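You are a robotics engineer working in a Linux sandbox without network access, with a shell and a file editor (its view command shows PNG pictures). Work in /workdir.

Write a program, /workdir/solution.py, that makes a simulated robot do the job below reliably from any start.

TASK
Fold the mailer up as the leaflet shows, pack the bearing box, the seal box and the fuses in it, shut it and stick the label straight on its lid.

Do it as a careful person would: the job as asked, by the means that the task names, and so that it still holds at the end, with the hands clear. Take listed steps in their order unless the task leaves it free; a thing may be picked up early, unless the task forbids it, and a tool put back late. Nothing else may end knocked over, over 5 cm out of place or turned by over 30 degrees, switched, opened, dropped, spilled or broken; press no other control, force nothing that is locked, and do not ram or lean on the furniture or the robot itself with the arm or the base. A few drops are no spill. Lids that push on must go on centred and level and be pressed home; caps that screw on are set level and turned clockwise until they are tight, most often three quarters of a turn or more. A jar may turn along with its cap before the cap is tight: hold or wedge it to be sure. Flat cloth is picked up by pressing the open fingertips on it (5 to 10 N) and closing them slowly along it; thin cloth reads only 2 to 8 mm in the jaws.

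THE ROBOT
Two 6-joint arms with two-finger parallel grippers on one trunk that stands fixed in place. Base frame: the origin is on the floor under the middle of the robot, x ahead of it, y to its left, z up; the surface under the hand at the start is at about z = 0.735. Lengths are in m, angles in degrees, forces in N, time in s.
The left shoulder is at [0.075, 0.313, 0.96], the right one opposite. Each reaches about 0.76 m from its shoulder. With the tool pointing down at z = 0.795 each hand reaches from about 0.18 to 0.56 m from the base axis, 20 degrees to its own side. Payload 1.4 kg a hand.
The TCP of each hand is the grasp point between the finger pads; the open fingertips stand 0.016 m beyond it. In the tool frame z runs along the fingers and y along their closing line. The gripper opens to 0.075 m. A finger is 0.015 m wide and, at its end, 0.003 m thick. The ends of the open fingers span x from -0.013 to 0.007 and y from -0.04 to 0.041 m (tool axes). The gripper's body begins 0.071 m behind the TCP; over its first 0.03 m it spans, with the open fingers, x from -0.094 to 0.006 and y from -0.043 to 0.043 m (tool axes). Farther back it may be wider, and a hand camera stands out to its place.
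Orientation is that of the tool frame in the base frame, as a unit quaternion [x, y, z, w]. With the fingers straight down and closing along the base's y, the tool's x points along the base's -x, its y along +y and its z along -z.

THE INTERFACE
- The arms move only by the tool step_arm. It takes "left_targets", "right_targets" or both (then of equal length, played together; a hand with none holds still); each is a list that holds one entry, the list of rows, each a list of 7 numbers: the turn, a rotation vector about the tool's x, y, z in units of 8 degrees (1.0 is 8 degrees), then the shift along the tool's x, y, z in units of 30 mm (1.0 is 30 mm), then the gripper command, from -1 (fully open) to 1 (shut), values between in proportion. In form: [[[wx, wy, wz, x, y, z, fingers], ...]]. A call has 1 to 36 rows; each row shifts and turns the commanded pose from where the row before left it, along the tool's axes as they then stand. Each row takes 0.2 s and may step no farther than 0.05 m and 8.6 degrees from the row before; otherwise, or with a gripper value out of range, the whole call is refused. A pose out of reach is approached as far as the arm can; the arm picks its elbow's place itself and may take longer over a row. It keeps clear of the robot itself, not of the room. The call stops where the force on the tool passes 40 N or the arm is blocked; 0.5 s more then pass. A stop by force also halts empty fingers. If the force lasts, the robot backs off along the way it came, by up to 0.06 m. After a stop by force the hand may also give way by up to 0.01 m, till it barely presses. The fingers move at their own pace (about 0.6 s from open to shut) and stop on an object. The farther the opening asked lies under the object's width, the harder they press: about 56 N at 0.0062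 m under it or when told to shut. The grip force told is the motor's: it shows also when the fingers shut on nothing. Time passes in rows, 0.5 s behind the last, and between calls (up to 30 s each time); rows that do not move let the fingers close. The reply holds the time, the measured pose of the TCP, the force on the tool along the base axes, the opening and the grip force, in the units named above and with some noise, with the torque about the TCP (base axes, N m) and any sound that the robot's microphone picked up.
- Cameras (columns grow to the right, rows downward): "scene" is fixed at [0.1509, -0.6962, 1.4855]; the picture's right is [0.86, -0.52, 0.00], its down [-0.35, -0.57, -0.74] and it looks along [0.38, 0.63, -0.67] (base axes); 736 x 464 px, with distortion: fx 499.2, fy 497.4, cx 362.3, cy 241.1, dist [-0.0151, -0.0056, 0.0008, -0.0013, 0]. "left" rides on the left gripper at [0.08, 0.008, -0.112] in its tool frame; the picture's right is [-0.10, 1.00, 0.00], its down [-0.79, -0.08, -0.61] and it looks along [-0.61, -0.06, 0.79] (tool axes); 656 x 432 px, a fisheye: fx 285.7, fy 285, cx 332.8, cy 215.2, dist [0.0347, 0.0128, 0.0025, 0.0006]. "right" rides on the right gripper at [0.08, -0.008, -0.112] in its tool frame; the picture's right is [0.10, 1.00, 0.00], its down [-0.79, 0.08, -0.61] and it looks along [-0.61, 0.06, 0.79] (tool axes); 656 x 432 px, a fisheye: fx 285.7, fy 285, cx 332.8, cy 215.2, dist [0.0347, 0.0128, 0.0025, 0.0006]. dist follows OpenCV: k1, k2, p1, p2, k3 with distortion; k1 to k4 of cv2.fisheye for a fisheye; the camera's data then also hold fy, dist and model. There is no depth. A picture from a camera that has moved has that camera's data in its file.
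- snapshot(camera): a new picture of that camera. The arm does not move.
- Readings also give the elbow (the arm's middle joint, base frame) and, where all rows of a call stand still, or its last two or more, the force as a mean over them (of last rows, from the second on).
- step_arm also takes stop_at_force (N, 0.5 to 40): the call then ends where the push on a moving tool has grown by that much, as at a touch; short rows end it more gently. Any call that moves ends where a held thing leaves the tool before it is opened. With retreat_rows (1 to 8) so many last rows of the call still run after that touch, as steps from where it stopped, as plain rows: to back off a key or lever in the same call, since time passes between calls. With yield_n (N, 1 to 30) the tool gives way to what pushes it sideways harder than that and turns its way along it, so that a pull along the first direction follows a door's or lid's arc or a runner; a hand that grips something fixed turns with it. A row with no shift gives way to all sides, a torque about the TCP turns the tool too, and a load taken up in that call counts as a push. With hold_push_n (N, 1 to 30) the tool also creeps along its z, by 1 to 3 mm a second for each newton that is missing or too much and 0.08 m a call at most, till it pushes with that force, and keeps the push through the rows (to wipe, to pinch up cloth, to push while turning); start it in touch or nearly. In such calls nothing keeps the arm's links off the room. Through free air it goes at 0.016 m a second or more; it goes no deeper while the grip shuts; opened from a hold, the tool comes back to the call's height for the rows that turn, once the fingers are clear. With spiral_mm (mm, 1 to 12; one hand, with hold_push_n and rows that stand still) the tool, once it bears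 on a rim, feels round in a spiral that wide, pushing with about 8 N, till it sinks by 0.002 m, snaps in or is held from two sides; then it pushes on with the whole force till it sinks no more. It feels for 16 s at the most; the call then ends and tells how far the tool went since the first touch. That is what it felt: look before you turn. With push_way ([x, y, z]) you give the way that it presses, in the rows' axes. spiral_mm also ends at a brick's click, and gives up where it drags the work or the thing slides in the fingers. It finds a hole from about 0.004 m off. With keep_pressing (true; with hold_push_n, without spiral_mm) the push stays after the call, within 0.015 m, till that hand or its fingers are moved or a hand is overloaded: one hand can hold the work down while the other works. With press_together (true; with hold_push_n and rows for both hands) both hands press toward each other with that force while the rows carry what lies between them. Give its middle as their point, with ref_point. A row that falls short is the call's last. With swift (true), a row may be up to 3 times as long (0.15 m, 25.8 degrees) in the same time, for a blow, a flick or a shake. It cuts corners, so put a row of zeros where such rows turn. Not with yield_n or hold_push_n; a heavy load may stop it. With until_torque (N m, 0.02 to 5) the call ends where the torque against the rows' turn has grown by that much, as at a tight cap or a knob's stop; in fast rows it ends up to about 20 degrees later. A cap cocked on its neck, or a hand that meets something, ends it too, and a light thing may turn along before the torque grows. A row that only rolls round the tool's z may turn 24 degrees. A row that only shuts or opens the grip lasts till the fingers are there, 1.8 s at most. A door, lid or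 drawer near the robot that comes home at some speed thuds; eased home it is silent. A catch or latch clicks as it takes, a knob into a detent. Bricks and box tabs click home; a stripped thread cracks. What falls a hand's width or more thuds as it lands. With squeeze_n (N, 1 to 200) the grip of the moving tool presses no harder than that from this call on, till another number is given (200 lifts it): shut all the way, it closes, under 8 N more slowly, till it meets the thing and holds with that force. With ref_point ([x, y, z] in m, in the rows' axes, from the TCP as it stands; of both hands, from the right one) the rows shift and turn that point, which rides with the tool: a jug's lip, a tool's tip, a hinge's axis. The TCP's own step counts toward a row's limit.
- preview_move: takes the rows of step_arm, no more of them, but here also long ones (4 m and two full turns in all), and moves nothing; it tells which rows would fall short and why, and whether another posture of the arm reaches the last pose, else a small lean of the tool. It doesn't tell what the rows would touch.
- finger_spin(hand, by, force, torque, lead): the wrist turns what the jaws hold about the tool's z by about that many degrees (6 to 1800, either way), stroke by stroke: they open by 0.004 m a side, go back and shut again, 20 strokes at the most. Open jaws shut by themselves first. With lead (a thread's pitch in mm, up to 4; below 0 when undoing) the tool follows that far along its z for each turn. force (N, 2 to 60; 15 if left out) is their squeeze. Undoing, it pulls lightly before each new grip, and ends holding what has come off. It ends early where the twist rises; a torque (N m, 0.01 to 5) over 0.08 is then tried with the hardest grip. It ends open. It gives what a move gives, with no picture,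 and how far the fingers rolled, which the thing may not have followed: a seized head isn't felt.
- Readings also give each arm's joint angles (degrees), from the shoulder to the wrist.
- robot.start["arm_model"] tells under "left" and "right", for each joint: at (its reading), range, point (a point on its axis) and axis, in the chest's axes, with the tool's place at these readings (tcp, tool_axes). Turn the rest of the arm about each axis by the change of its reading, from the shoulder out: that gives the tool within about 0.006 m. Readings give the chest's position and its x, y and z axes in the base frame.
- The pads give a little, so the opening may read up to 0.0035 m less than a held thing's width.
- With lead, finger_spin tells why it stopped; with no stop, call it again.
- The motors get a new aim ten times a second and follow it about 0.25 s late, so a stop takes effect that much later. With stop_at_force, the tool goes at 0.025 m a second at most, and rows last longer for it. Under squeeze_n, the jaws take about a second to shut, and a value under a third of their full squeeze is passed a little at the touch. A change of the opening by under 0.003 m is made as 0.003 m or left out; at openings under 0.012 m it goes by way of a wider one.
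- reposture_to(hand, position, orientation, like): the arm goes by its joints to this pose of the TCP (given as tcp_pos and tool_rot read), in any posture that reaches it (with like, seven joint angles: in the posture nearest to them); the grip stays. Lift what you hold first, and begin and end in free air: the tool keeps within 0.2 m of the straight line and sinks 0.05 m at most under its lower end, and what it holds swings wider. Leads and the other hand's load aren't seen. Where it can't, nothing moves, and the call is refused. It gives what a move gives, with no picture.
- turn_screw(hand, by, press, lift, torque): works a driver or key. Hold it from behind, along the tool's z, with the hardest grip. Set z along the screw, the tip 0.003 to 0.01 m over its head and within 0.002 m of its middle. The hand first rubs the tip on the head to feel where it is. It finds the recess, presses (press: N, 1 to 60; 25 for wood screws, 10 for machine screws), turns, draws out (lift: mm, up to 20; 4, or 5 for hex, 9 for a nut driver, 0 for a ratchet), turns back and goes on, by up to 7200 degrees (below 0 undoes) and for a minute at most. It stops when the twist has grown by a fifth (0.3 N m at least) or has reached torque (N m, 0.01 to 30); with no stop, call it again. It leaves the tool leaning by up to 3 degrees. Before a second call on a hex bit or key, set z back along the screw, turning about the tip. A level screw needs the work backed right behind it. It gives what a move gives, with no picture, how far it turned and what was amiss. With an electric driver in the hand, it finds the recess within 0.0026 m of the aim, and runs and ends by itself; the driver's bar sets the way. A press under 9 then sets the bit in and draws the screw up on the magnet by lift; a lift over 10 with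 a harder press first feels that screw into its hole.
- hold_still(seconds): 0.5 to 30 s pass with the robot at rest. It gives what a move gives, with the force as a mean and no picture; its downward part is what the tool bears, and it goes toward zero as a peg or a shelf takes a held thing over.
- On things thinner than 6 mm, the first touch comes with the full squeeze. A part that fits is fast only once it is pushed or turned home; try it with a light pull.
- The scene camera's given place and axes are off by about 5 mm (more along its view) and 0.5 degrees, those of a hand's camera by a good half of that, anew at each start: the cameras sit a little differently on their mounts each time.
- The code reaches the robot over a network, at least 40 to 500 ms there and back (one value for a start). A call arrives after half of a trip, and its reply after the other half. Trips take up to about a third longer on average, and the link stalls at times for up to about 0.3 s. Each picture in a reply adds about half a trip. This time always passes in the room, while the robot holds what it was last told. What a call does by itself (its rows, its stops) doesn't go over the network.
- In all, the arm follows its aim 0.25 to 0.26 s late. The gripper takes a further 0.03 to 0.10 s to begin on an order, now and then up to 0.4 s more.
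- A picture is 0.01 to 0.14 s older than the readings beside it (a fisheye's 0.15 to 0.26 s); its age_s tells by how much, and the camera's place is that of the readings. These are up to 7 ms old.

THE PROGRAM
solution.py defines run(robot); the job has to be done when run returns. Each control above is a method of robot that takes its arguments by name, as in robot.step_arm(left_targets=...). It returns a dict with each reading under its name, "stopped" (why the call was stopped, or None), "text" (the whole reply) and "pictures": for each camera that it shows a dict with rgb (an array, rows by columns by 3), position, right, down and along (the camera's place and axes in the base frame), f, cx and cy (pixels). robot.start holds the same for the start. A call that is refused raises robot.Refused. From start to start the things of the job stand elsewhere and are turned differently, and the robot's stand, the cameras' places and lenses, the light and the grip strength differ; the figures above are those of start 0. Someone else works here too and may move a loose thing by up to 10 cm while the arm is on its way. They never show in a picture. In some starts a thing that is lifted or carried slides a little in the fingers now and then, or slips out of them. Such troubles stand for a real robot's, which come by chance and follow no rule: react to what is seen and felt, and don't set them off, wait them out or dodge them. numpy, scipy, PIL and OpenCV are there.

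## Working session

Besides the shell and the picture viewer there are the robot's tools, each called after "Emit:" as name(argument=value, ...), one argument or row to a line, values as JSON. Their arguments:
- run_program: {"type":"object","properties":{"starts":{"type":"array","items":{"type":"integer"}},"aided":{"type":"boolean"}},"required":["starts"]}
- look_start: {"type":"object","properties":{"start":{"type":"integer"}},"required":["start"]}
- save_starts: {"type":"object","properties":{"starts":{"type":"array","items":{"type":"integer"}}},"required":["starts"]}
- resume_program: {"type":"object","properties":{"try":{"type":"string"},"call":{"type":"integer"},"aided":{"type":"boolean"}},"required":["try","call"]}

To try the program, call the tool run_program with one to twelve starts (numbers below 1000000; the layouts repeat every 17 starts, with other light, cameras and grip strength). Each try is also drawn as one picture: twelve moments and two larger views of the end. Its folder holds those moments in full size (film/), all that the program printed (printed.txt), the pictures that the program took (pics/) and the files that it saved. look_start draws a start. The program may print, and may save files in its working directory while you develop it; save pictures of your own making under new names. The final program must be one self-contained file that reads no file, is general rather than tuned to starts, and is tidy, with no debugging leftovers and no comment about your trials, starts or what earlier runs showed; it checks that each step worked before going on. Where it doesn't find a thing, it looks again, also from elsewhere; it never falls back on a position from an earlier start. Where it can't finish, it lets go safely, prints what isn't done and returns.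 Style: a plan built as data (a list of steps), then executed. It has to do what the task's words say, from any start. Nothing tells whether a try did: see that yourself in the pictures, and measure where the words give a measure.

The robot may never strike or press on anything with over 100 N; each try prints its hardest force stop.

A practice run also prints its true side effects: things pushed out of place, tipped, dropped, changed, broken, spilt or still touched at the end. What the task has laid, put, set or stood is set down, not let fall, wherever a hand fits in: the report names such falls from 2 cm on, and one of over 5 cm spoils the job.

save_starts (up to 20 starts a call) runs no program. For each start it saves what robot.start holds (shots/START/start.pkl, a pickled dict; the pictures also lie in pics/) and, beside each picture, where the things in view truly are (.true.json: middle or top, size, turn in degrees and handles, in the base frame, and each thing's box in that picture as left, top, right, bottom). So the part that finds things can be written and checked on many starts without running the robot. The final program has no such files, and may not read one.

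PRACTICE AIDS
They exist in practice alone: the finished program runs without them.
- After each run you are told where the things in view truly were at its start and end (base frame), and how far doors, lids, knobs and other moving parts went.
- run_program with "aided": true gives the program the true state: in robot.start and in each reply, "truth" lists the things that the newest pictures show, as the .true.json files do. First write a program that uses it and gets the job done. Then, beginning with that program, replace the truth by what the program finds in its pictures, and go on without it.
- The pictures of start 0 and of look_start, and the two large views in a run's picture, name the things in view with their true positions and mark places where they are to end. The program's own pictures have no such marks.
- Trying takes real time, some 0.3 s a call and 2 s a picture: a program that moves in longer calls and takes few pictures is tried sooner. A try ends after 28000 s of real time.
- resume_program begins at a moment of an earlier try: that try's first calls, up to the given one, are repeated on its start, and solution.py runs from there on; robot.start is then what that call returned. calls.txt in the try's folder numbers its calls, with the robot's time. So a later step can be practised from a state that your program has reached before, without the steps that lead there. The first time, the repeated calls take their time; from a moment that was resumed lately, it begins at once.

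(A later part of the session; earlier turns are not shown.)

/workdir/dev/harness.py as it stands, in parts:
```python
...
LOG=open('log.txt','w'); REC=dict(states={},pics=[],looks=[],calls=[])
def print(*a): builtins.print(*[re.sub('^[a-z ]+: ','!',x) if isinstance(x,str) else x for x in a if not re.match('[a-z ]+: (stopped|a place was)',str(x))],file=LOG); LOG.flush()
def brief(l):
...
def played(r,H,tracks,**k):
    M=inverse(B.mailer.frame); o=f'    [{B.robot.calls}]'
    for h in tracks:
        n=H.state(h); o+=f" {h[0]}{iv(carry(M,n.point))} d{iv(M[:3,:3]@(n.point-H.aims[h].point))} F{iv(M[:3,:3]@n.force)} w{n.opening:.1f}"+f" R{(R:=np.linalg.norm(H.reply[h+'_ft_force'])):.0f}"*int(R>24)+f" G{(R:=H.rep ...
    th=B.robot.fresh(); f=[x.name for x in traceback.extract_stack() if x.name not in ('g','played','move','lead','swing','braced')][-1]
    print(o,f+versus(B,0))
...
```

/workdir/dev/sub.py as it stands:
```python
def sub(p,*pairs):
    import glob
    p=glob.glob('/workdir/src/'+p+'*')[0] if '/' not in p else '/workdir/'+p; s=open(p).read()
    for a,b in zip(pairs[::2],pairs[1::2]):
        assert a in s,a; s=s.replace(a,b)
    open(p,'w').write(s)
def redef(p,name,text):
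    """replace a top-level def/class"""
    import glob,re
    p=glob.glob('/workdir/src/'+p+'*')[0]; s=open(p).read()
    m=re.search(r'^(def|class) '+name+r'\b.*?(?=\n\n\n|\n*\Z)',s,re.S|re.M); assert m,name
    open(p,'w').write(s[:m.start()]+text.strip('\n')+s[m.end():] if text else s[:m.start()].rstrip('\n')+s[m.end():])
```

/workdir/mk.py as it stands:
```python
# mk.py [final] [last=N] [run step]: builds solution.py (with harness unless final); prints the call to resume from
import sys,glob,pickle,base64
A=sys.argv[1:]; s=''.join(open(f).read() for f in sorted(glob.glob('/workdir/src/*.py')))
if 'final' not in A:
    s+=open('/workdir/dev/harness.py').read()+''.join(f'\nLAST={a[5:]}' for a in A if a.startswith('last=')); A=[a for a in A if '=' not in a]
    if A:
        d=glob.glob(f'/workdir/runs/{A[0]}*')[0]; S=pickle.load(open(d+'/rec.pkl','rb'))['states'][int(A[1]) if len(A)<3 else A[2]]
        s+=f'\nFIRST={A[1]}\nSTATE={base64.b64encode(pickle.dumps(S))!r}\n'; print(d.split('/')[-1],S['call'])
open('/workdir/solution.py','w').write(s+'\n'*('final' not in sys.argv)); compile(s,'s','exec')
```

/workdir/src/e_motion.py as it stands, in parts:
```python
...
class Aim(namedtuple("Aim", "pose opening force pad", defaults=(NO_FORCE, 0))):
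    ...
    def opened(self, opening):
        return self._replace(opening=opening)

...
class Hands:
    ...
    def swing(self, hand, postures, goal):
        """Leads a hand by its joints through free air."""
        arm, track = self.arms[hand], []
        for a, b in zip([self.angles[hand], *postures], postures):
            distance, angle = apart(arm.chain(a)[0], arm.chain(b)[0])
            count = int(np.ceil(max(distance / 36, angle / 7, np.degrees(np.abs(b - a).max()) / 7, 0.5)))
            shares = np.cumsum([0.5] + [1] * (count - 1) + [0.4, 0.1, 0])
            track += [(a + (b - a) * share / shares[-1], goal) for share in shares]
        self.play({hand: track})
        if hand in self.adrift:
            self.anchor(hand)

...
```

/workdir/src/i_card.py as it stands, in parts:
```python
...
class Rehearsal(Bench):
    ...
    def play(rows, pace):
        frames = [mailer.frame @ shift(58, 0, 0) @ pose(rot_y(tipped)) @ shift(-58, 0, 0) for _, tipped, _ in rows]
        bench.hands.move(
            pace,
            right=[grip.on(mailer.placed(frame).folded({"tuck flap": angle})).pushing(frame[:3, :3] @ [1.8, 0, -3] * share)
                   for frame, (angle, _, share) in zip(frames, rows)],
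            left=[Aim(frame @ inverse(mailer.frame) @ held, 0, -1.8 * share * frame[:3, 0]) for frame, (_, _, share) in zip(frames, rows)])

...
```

```bash
cd /workdir && python - <<'E'
import sys; sys.path.insert(0,'dev')
from sub import *
sub('e_','''            track += [(a + (b - a) * share / shares[-1], goal) for share in shares]
        self.play({hand: track})
''','''            track += [a + (b - a) * share / shares[-1] for share in shares]
        on_the_way = goal.opened(self.aims[hand].opening)
        self.play({hand: [(q, on_the_way) for q in track[:-4]] + [(q, goal) for q in track[-4:]]})
''','"""Leads a hand by its joints through free air."""','"""Leads a hand by its joints through free air. The jaws move only at the end."""')
sub('dev/harness.py','''+f" G{(R:=H.reply[h+'_gripper_force']):.0f}"*int(R>2 and len(tracks)<2)''','',"re.sub('^[a-z ]+: ','!',x)","re.sub('^[a-z ]+: ','!',x).replace('click, click','CLICKS')")
E
python mk.py
```

```text
(no output)
```

Emit:
run_program(
  starts=[1,3,4,9],
  aided=true,
)

```text
start 1: the program ran to its end; ended at 1014 s after 386 calls; force stops 0; side effects: pk mailer left side is still touched; pk mailer left inner is still touched; picture: runs/069_start1/film.png
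truly, at the start (base frame, m): mailer middle [0.297, -0.127, 0.736], turned -89.0 degrees; bearing box middle [0.47, 0.338, 0.753], turned -153.0 degrees; mailer inside top [0.301, -0.127, 0.738], turned -89.0 degrees; seal box middle [0.492, 0.255, 0.758], turned -164.0 degrees; fuses middle [0.514, 0.172, 0.755], turned -154.0 degrees; label middle [0.333, -0.483, 0.81], turned -59.0 degrees; mailer front wall middle [0.212, -0.129, 0.736], turned to 0.0 degrees (shut 90.0, open 0.0); mailer back wall middle [0.382, -0.125, 0.736], turned to -0.0 degrees (shut 90.0, open 0.0); mailer right outer wall middle [0.3, -0.25, 0.736], turned to -0.0 degrees (shut 90.0, open 0.0); mailer right front ear middle [0.215, -0.244, 0.736], turned to -0.0 degrees (shut 90.0, open 0.0); mailer right back ear middle [0.384, -0.24, 0.736], turned to 0.0 degrees (shut 90.0, open 0.0); mailer left outer wall middle [0.294, -0.005, 0.736], turned to -0.0 degrees (shut 90.0, open 0.0); mailer right wall top middle [0.3, -0.282, 0.736], turned to 0.0 degrees (shut 90.0, open 0.0); mailer left front ear middle [0.21, -0.014, 0.736], turned to -0.0 degrees (shut 90.0, open 0.0); mailer left back ear middle [0.378, -0.011, 0.736], turned to 0.0 degrees (shut 90.0, open 0.0); mailer left wall top middle [0.293, 0.028, 0.736], turned to 0.0 degrees (shut 90.0, open 0.0)
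truly, at the end (base frame, m): mailer middle [0.395, 0.128, 0.936], turned -94.0 degrees; bearing box middle [0.47, 0.338, 0.753], turned -153.0 degrees; mailer inside top [0.399, 0.128, 0.937], turned -94.0 degrees; seal box middle [0.492, 0.255, 0.758], turned -164.0 degrees; fuses middle [0.514, 0.172, 0.755], turned -154.0 degrees; label middle [0.333, -0.483, 0.81], turned -59.0 degrees; mailer left front ear middle [0.366, 0.225, 0.931], turned to 89.9 degrees (shut 90.0, open 0.0); mailer left outer wall middle [0.402, 0.225, 0.929], turned to 90.4 degrees (shut 90.0, open 0.0); mailer left inner wall middle [0.402, 0.22, 0.934], turned to 121.0 degrees (shut 90.0, open 0.0); mailer left wall top middle [0.403, 0.233, 0.958], turned to 58.5 degrees (shut 90.0, open 0.0); mailer front wall middle [0.335, 0.142, 0.962], turned to 81.8 degrees (shut 90.0, open 0.0); mailer back wall middle [0.456, 0.134, 0.963], turned to 81.5 degrees (shut 90.0, open 0.0); mailer left lid wing middle [0.478, 0.259, 1.003], turned to -0.8 degrees (shut 90.0, open 0.0); mailer lid middle [0.47, 0.163, 1.04], turned to 0.1 degrees (shut 90.0, open 0.0); mailer right front ear middle [0.353, 0.054, 0.999], turned to 79.4 degrees (shut 90.0, open 0.0); label feeder middle [0.37, -0.461, 0.772], turned -59.0 degrees
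truly, parts that move: mailer front wall turns from 90 (shut) to 0 (open) degrees: 0 at the start, 0 to 143.6 on the way, 81.8 at the end; mailer back wall turns from 90 (shut) to 0 (open) degrees: -0 at the start, -0 to 91.3 on the way, 81.5 at the end; mailer right outer wall turns from 90 (shut) to 0 (open) degrees: -0 at the start, -29.5 to 38.8 on the way, -21.3 at the end; mailer right front ear turns from 90 (shut) to 0 (open) degrees: -0 at the start, -19.9 to 153.9 on the way, 79.4 at the end; mailer right back ear turns from 90 (shut) to 0 (open) degrees: 0 at the start, -0.1 to 156.9 on the way, 16.1 at the end; mailer left outer wall turns from 90 (shut) to 0 (open) degrees: -0 at the start, -0.1 to 91.2 on the way, 90.4 at the end; mailer right wall top turns from 90 (shut) to 0 (open) degrees: 0 at the start, 0 to 5.3 on the way, 5.3 at the end; mailer left front ear turns from 90 (shut) to 0 (open) degrees: -0 at the start, -19.9 to 157.5 on the way, 89.9 at the end
reached 9 cpu 68

start 3: the program ran to its end; ended at 347 s after 173 calls; force stops 0; side effects: none; picture: runs/069_start3/film.png
truly, at the start (base frame, m): mailer middle [0.344, -0.024, 0.736], turned -75.0 degrees; bearing box middle [0.376, 0.42, 0.753], turned -172.0 degrees; mailer inside top [0.348, -0.023, 0.738], turned -75.0 degrees; seal box middle [0.37, 0.334, 0.758], turned 177.0 degrees; fuses middle [0.364, 0.249, 0.755], turned -173.0 degrees; label middle [0.329, -0.431, 0.81], turned -91.0 degrees; mailer front wall middle [0.262, -0.046, 0.736], turned to 0.0 degrees (shut 90.0, open 0.0); mailer right front ear middle [0.292, -0.157, 0.736], turned to -0.0 degrees (shut 90.0, open 0.0); mailer right outer wall middle [0.375, -0.143, 0.736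], turned to -0.0 degrees (shut 90.0, open 0.0); mailer left front ear middle [0.233, 0.065, 0.736], turned to -0.0 degrees (shut 90.0, open 0.0); mailer left inner wall middle [0.296, 0.156, 0.736], turned to 0.0 degrees (shut 90.0, open 0.0); mailer right wall top middle [0.383, -0.174, 0.736], turned to 0.0 degrees (shut 90.0, open 0.0); mailer left wall top middle [0.304, 0.125, 0.736], turned to 0.0 degrees (shut 90.0, open 0.0); mailer back wall middle [0.427, -0.002, 0.736], turned to -0.0 degrees (shut 90.0, open 0.0); mailer left outer wall middle [0.313, 0.094, 0.736], turned to -0.0 degrees (shut 90.0, open 0.0); spares board middle [0.37, 0.334, 0.739], turned -176.0 degrees
truly, at the end (base frame, m): mailer middle [0.357, -0.034, 0.737], turned -89.0 degrees; bearing box middle [0.376, 0.42, 0.753], turned -172.0 degrees; mailer inside top [0.361, -0.034, 0.738], turned -89.0 degrees; seal box middle [0.37, 0.334, 0.758], turned 177.0 degrees; fuses middle [0.364, 0.249, 0.755], turned -173.0 degrees; label middle [0.329, -0.431, 0.81], turned -91.0 degrees; label feeder middle [0.372, -0.431, 0.772], turned -91.0 degrees; mailer left inner wall middle [0.354, 0.153, 0.737], turned to -0.0 degrees (shut 90.0, open 0.0); mailer right inner wall middle [0.36, -0.221, 0.737], turned to -0.0 degrees (shut 90.0, open 0.0); spares board middle [0.37, 0.334, 0.739], turned -176.0 degrees; mailer left wall top middle [0.354, 0.121, 0.737], turned to -0.0 degrees (shut 90.0, open 0.0); mailer right wall top middle [0.359, -0.189, 0.737], turned to 0.1 degrees (shut 90.0, open 0.0); mailer left outer wall middle [0.355, 0.088, 0.737], turned to 0.1 degrees (shut 90.0, open 0.0); mailer right outer wall middle [0.359, -0.157, 0.737], turned to 0.2 degrees (shut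 90.0, open 0.0); mailer right front ear middle [0.275, -0.15, 0.738], turned to 0.0 degrees (shut 90.0, open 0.0); mailer left front ear middle [0.271, 0.079, 0.738], turned to 0.0 degrees (shut 90.0, open 0.0)
truly, parts that move: mailer front wall turns from 90 (shut) to 0 (open) degrees: 0 at the start, 0 to 2.9 on the way, 2.9 at the end; mailer right front ear turns from 90 (shut) to 0 (open) degrees: -0 at the start, -0 to -0 on the way, 0 at the end; mailer right outer wall turns from 90 (shut) to 0 (open) degrees: -0 at the start, -0 to 0.3 on the way, 0.2 at the end; mailer left front ear turns from 90 (shut) to 0 (open) degrees: -0 at the start, -0 to -0 on the way, 0 at the end; mailer left inner wall turns from 90 (shut) to 0 (open) degrees: 0 at the start, 0 to 0 on the way, -0 at the end; mailer right wall top turns from 90 (shut) to 0 (open) degrees: 0 at the start, 0 to 0.1 on the way, 0.1 at the end; mailer left wall top turns from 90 (shut) to 0 (open) degrees: 0 at the start, 0 to 0 on the way, -0 at the end; mailer back wall turns from 90 (shut) to 0 (open) degrees: -0 at the start, -0 to -0 on the way, 0 at the end
reached 0 cpu 21

start 4: the program crashed; ended at 148 s after 74 calls; force stops 0; side effects: none; picture: runs/069_start4/film.png
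truly, at the start (base frame, m): mailer middle [0.356, -0.02, 0.736], turned -53.0 degrees; bearing box middle [0.319, 0.258, 0.753], turned -60.0 degrees; mailer inside top [0.359, -0.017, 0.738], turned -53.0 degrees; seal box middle [0.401, 0.284, 0.758], turned -71.0 degrees; fuses middle [0.483, 0.309, 0.755], turned -61.0 degrees; label middle [0.398, -0.489, 0.81], turned -67.0 degrees; mailer front wall middle [0.288, -0.071, 0.736], turned to 0.0 degrees (shut 90.0, open 0.0); mailer right front ear middle [0.358, -0.162, 0.736], turned to -0.0 degrees (shut 90.0, open 0.0); mailer right outer wall middle [0.43, -0.118, 0.736], turned to -0.0 degrees (shut 90.0, open 0.0); mailer right wall top middle [0.449, -0.143, 0.736], turned to 0.0 degrees (shut 90.0, open 0.0); mailer right inner wall middle [0.468, -0.169, 0.736], turned to 0.0 degrees (shut 90.0, open 0.0); mailer left front ear middle [0.22, 0.021, 0.736], turned to -0.0 degrees (shut 90.0, open 0.0); mailer back wall middle [0.424, 0.032, 0.736], turned to -0.0 degrees (shut 90.0, open 0.0); mailer right back ear middle [0.492, -0.061, 0.736], turned to 0.0 degrees (shut 90.0, open 0.0); mailer left outer wall middle [0.282, 0.078, 0.736], turned to -0.0 degrees (shut 90.0, open 0.0); mailer left wall top middle [0.263, 0.104, 0.736], turned to 0.0 degrees (shut 90.0, open 0.0)
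truly, at the end (base frame, m): mailer middle [0.356, -0.02, 0.736], turned -53.0 degrees; bearing box middle [0.319, 0.258, 0.753], turned -60.0 degrees; mailer inside top [0.359, -0.017, 0.738], turned -53.0 degrees; seal box middle [0.401, 0.284, 0.758], turned -71.0 degrees; fuses middle [0.483, 0.309, 0.755], turned -61.0 degrees; label middle [0.398, -0.489, 0.81], turned -67.0 degrees; mailer right front ear middle [0.358, -0.162, 0.736], turned to -0.0 degrees (shut 90.0, open 0.0); mailer left inner wall middle [0.244, 0.129, 0.736], turned to 0.0 degrees (shut 90.0, open 0.0); mailer left wall top middle [0.263, 0.104, 0.736], turned to 0.0 degrees (shut 90.0, open 0.0); label feeder middle [0.437, -0.472, 0.772], turned -67.0 degrees; mailer left back ear middle [0.354, 0.123, 0.736], turned to 0.0 degrees (shut 90.0, open 0.0); mailer left outer wall middle [0.282, 0.078, 0.736], turned to -0.0 degrees (shut 90.0, open 0.0); spares board middle [0.401, 0.284, 0.739], turned -64.0 degrees; mailer right inner wall middle [0.468, -0.169, 0.736], turned to 0.0 degrees (shut 90.0, open 0.0); mailer right wall top middle [0.449, -0.143, 0.736], turned to 0.0 degrees (shut 90.0, open 0.0); mailer right outer wall middle [0.43, -0.118, 0.736], turned to -0.0 degrees (shut 90.0, open 0.0)
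truly, parts that move: mailer front wall turns from 90 (shut) to 0 (open) degrees: 0 at the start, 0 to 0 on the way, 0 at the end; mailer right front ear turns from 90 (shut) to 0 (open) degrees: -0 at the start, -0 to -0 on the way, -0 at the end; mailer right outer wall turns from 90 (shut) to 0 (open) degrees: -0 at the start, -0 to -0 on the way, -0 at the end; mailer right wall top turns from 90 (shut) to 0 (open) degrees: 0 at the start, 0 to 0 on the way, 0 at the end; mailer right inner wall turns from 90 (shut) to 0 (open) degrees: 0 at the start, 0 to 0 on the way, 0 at the end; mailer left front ear turns from 90 (shut) to 0 (open) degrees: -0 at the start, -0 to -0 on the way, -0 at the end; mailer back wall turns from 90 (shut) to 0 (open) degrees: -0 at the start, -0 to -0 on the way, -0 at the end; mailer right back ear turns from 90 (shut) to 0 (open) degrees: 0 at the start, 0 to 0 on the way, 0 at the end
Traceback (most recent call last):
  File "solution.py", line 2176, in run
    REC['states']['end']=state_of(b); pickle.dump(REC,open('rec.pkl','wb')); builtins.print('reached',k,'cpu %.0f'%time.process_time())
                                      ~~~~~~~~~~~^^^^^^^^^^^^^^^^^^^^^^^^^^
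_pickle.PicklingError: Can't pickle <class '<run_path>.Solid'>: import of module '<run_path>' failed

start 9: the program crashed; ended at 107 s after 54 calls; force stops 0; side effects: none; picture: runs/069_start9/film.png
truly, at the start (base frame, m): mailer middle [0.339, -0.245, 0.736], turned -114.0 degrees; bearing box middle [0.48, 0.079, 0.753], turned -15.0 degrees; mailer inside top [0.343, -0.247, 0.738], turned -114.0 degrees; seal box middle [0.519, 0.156, 0.758], turned -26.0 degrees; fuses middle [0.558, 0.232, 0.755], turned -16.0 degrees; label middle [0.373, -0.547, 0.81], turned -118.0 degrees; mailer front wall middle [0.261, -0.211, 0.736], turned to 0.0 degrees (shut 90.0, open 0.0); mailer back wall middle [0.418, -0.279, 0.736], turned to -0.0 degrees (shut 90.0, open 0.0); mailer left outer wall middle [0.388, -0.133, 0.736], turned to -0.0 degrees (shut 90.0, open 0.0); mailer left front ear middle [0.308, -0.106, 0.736], turned to -0.0 degrees (shut 90.0, open 0.0); mailer right outer wall middle [0.29, -0.357, 0.736], turned to -0.0 degrees (shut 90.0, open 0.0); mailer right front ear middle [0.216, -0.316, 0.736], turned to -0.0 degrees (shut 90.0, open 0.0); mailer left wall top middle [0.401, -0.103, 0.736], turned to 0.0 degrees (shut 90.0, open 0.0); mailer left back ear middle [0.462, -0.174, 0.736], turned to 0.0 degrees (shut 90.0, open 0.0); mailer right back ear middle [0.37, -0.384, 0.736], turned to 0.0 degrees (shut 90.0, open 0.0); mailer right wall top middle [0.277, -0.387, 0.736], turned to 0.0 degrees (shut 90.0, open 0.0)
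truly, at the end (base frame, m): mailer middle [0.339, -0.245, 0.736], turned -114.0 degrees; bearing box middle [0.48, 0.079, 0.753], turned -15.0 degrees; mailer inside top [0.343, -0.247, 0.738], turned -114.0 degrees; seal box middle [0.519, 0.156, 0.758], turned -26.0 degrees; fuses middle [0.558, 0.232, 0.755], turned -16.0 degrees; label middle [0.373, -0.547, 0.81], turned -118.0 degrees; mailer right front ear middle [0.216, -0.316, 0.736], turned to -0.0 degrees (shut 90.0, open 0.0); mailer right outer wall middle [0.29, -0.357, 0.736], turned to -0.0 degrees (shut 90.0, open 0.0); mailer front wall middle [0.261, -0.211, 0.736], turned to 0.0 degrees (shut 90.0, open 0.0); mailer right wall top middle [0.277, -0.387, 0.736], turned to 0.0 degrees (shut 90.0, open 0.0); mailer right inner wall middle [0.264, -0.416, 0.736], turned to 0.0 degrees (shut 90.0, open 0.0); mailer right back ear middle [0.37, -0.384, 0.736], turned to 0.0 degrees (shut 90.0, open 0.0); mailer back wall middle [0.418, -0.279, 0.736], turned to -0.0 degrees (shut 90.0, open 0.0); mailer left front ear middle [0.308, -0.106, 0.736], turned to -0.0 degrees (shut 90.0, open 0.0); mailer left outer wall middle [0.388, -0.133, 0.736], turned to -0.0 degrees (shut 90.0, open 0.0); mailer right lid wing middle [0.453, -0.408, 0.736], turned to 0.0 degrees (shut 90.0, open 0.0)
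truly, parts that move: mailer front wall turns from 90 (shut) to 0 (open) degrees: 0 at the start, 0 to 0 on the way, 0 at the end; mailer back wall turns from 90 (shut) to 0 (open) degrees: -0 at the start, -0 to -0 on the way, -0 at the end; mailer left outer wall turns from 90 (shut) to 0 (open) degrees: -0 at the start, -0 to -0 on the way, -0 at the end; mailer left front ear turns from 90 (shut) to 0 (open) degrees: -0 at the start, -0 to -0 on the way, -0 at the end; mailer right outer wall turns from 90 (shut) to 0 (open) degrees: -0 at the start, -0 to -0 on the way, -0 at the end; mailer right front ear turns from 90 (shut) to 0 (open) degrees: -0 at the start, -0 to -0 on the way, -0 at the end; mailer left wall top turns from 90 (shut) to 0 (open) degrees: 0 at the start, 0 to 0 on the way, 0 at the end; mailer left back ear turns from 90 (shut) to 0 (open) degrees: 0 at the start, 0 to 0 on the way, 0 at the end
Traceback (most recent call last):
  File "solution.py", line 2176, in run
    REC['states']['end']=state_of(b); pickle.dump(REC,open('rec.pkl','wb')); builtins.print('reached',k,'cpu %.0f'%time.process_time())
                                      ~~~~~~~~~~~^^^^^^^^^^^^^^^^^^^^^^^^^^
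_pickle.PicklingError: Can't pickle <class '<run_path>.Solid'>: import of module '<run_path>' failed
```

```bash
cd /workdir; cat > lga <<'E'
#!/bin/bash
for d in /workdir/runs/$1*; do W=99999 /workdir/lg $(basename $d) | sed 's/\(#[0-9]*\)\[[0-9]*\] @[-0-9,]*/\1/g; s/glance/gl/g; /^$/d' | cut -c1-${W:-1300}; done
E
chmod +x lga; ./lga 069
```

```text
== 069_start1
# survey[63] M-5,-1,-1 dz-1,-2 edge 183 bb:-4,1,0,0 sb:-4,0,0,-0 f:-3,1,0,0 #0 fw=19 #1 fw=84 #2 rbe=18 #3 rbe=82 #4 bw=41 lbe=88 #5 lfe=81 #6 rfe=80 #7 row=16 #8 low=16 gl[244] M-1,4,1 row=6(15) gl[265] liw=64(57) insp[280] lwt=31(45) liw=52(40) gl[282] lwt=31(45) liw=52(38) insp[289] lwt=31(45) liw=52(41) gl[295] lwt=31(45) liw=52(36) >>[298] STOP r13 (left): the held thing left the tool insp[313] lwt=31(45) liw=52(40) gl[315] lwt=31(45) liw=52(38) insp[322] lwt=31(45) liw=52(40) gl[328] lwt=31(45) liw=52(35) insp[386] M-20,180,-1 t22 fw=82(69) bw=82(90) lwt=58(81) liw=121(99) # STOPPED the mailer cannot be made out 
== 069_start3
# survey[63] M12,2,1 dz0,1 edge 168 bb:1,-3,0,-1 >>[148] right OOR(row 1: body; 0.004 m and 1.0 degrees) # STOPPED it did not work in 6 tries 
== 069_start4
 >>[74] left OOR(row 6: body; 0.005 m and 1.0 degrees) # STOPPED a place was out of reach 
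== 069_start9
 >>[54] right OOR(row 16: body; 0.008 m and 7.0 degrees) # STOPPED a place was out of reach 
```

```bash
cd /workdir && python - <<'E'
import cv2,glob,numpy as np
ims=[]
for s in (4,9):
    im=cv2.imread(f'/workdir/runs/069_start{s}/film.png'); ims.append(im[600:,:640])
cv2.imwrite('/workdir/tmp/m.png',np.hstack(ims))
E
DROP='[lr][fb]e\|[fb]w\|row' ./lgs 069_start1 9 5 44 | sed 's/ r[0-9]*,-.* w2\.[0-9]//' | grep -v '^\[[0-9]*\]$' | cut -c1-100;  ./lgs 069_start3 0 | grep -A12 -m1 'w7[12]'
```

```text
[245] l-14,219,9 d1,-3,-1 F-1,1,2 w0.0 M-1,4,1
[246] l-11,122,94 d4,-4,3 F0,-1,0 w0.0 M0,4,-0 low=71 lwt=7
[247] l-19,63,95 d-4,-9,2 F0,-2,-1 w19.6 M-4,1,3 low=90 lwt=33 liw=15
[248] l-18,40,57 d-3,-2,-4 F1,0,-4 w70.6 M-4,1,3 low=90 lwt=69 liw=32
[249] l-16,78,20 d-1,6,-3 F1,1,-2 w40.5 M-4,1,3 low=89 lwt=71 liw=98
[250] l-15,92,18 d0,2,-5 F0,0,-2 w8.5 M-4,4,3 low=90 lwt=70 liw=110
[251] l-19,93,7 d-4,3,-10 F-1,1,-19 w9.4 M-4,4,3 lwt=69 liw=111
[252] l-16,93,7 d-1,3,-10 F-2,0,4 w9.2 M-4,4,2 lwt=69 liw=111
[253] l-28,91,95 d1,0,-1 F0,0,-1 w40.3 M-4,4,3 low=52 lwt=39 liw=65
[254] r12,-97,66 d1,3,1 F-1,0,1 w26.2 M-8,5,2 low=51 lwt=39 liw=64
[262] M0,4,-0
[263] M-1,4,-2
[266] l-13,98,44 d2,1,-1 F0,-2,1 w63.0 low=86 lwt=35 liw=64
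[267] l-15,97,42 d0,0,-3 F0,-1,-2 w57.0 low=87 liw=74
[268] l-22,95,12 d-7,23,-11 F1,0,-1 w40.7 lwt=33
[269] l-26,114,16 d-11,24,-7 F1,-3,-5 w38.2 M-4,1,2 lwt=38 liw=47
[270] l-26,115,10 d-11,25,-7 F0,-2,-23 w39.8 R25 M-4,1,2 low=46 lwt=45 liw=48
[271] l-28,116,10 d-13,26,-7 F0,-2,-23 w39.8 R25 M-4,1,2 low=46 lwt=45 liw=48
[272] l-26,114,10 d-11,24,-7 F0,-2,-24 w39.8 R25 M-4,0,2 low=46 lwt=45 liw=48
[273] l-25,115,11 d-10,25,-6 F2,-4,-3 w39.8 M-4,0,2 low=46 lwt=44 liw=49
[274] l-25,92,97 d4,1,-0 F0,-1,-1 w39.8 M-4,0,2 low=51 lwt=31 liw=51
[275] r9,-98,65 d0,4,1 F1,0,-1 w26.5 M-8,2,-0 low=51 lwt=31 liw=52
insp[280] lwt=31 liw=52
[283] l-64,38,37 d3,-2,-1 F-1,1,1 w2.5 lwt=31 liw=52
[285] l-71,60,81 d4,0,1 F0,-1,-2 w25.5 M-3,4,-0 lwt=31 liw=52
insp[289] lwt=31 liw=52
[292] M-1,4,1
[293] M-2,4,-2
[296] l-13,97,46 d2,0,1 F1,-3,-2 w61.4 low=88 lwt=35 liw=59
[297] l-15,97,42 d0,0,-3 F0,-1,-2 w58.2 low=88 liw=73
>[298] STOP r13 (left): the held thing left the tool
[299] l-28,95,15 d-13,23,-8 F2,-1,-5 w37.7 M-1,-2,3 t2 liw=44
[300] l-35,110,16 d-20,20,-7 F3,-2,-6 w37.0 M-6,-5,5
[301] l-36,108,11 d-21,18,-6 F1,-1,-24 w39.1 R25 M-7,-6,5 low=45 lwt=46 liw=45
[302] l-36,108,10 d-21,18,-7 F1,0,-23 w39.3 R25 M-7,-6,5 low=44 lwt=46 liw=45
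[303] l-36,107,10 d-21,17,-7 F1,0,-23 w39.6 R26 M-6,-6,5 low=44 lwt=46 liw=46
[304] l-33,109,11 d-18,19,-6 F3,-2,-2 w39.6 M-6,-6,5 low=45 lwt=44 liw=47
[305] l-28,91,96 d0,0,-1 F-1,0,1 w39.6 M-7,-7,5 low=51 lwt=30 liw=51
[306] r6,-103,60 d-4,-1,-4 F-1,0,3 w26.0 M-9,-5,4 low=51 lwt=31 liw=52
insp[313] lwt=31 liw=52
[81] r-68,-54,3 d-2,1,1 F1,0,-11 w72.2
[82] r-69,-56,2 d-4,-1,0 F1,0,-12 w58.3
[83] r-63,-55,1 d-4,0,-2 F1,0,-22 w58.3
[84] r-64,-55,1 d0,0,-1 F0,0,-20 w55.5
[85] r-54,-54,-2 d0,1,-5 F-3,0,-13 w47.1
[86] r-51,-55,50 d-1,0,2 F0,0,-1 w69.4
[87] l30,86,44 d-3,-1,1 F0,0,0 w0.0 fw=0
[94] l31,87,1 d-1,1,-2 F0,0,-13 w0.0
[97] r-68,-52,3 d-2,3,1 F1,0,-12 w71.9
[98] r-69,-54,2 d-4,1,-0 F1,0,-12 w57.7
[99] r-63,-52,1 d-5,3,-2 F1,-1,-23 w57.7
[100] r-64,-53,1 d-1,2,-1 F1,0,-22 w55.2
[101] r-54,-53,-2 d0,2,-5 F-4,0,-15 w46.5
```

View /workdir/tmp/m.png

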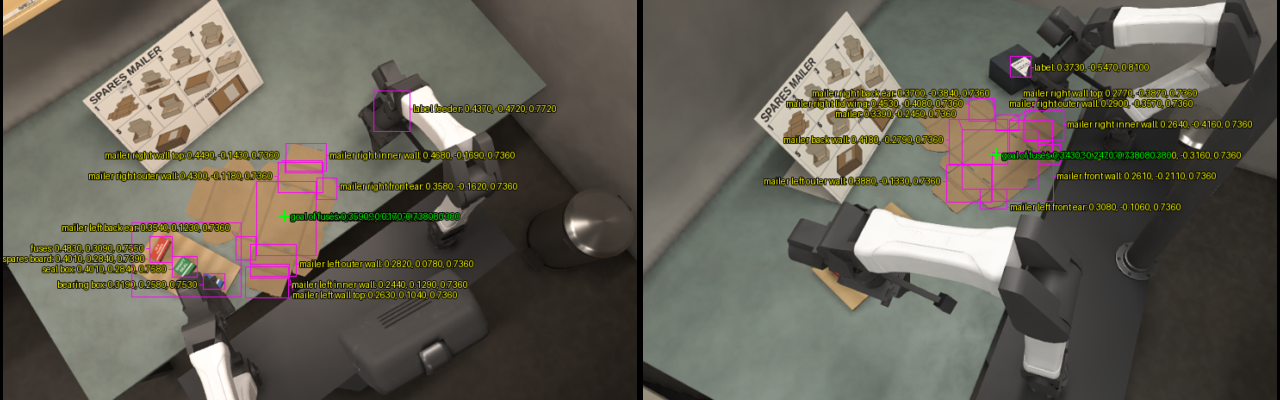

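```bash
cd /workdir && ls && wc -l src/*.py
```

```text
dev
lg
lga
lgs
mk.py
mk.sh
pics
runs
shots
solution.py
src
start0
tmp
  118 src/a_geom.py
   96 src/b_arm.py
  116 src/c_mailer.py
  128 src/d_room.py
  184 src/e_motion.py
   82 src/f_bench.py
  263 src/g_camera.py
  268 src/h_sight.py
  583 src/i_card.py
  154 src/j_pack.py
   89 src/k_plan.py
 2081 total
```

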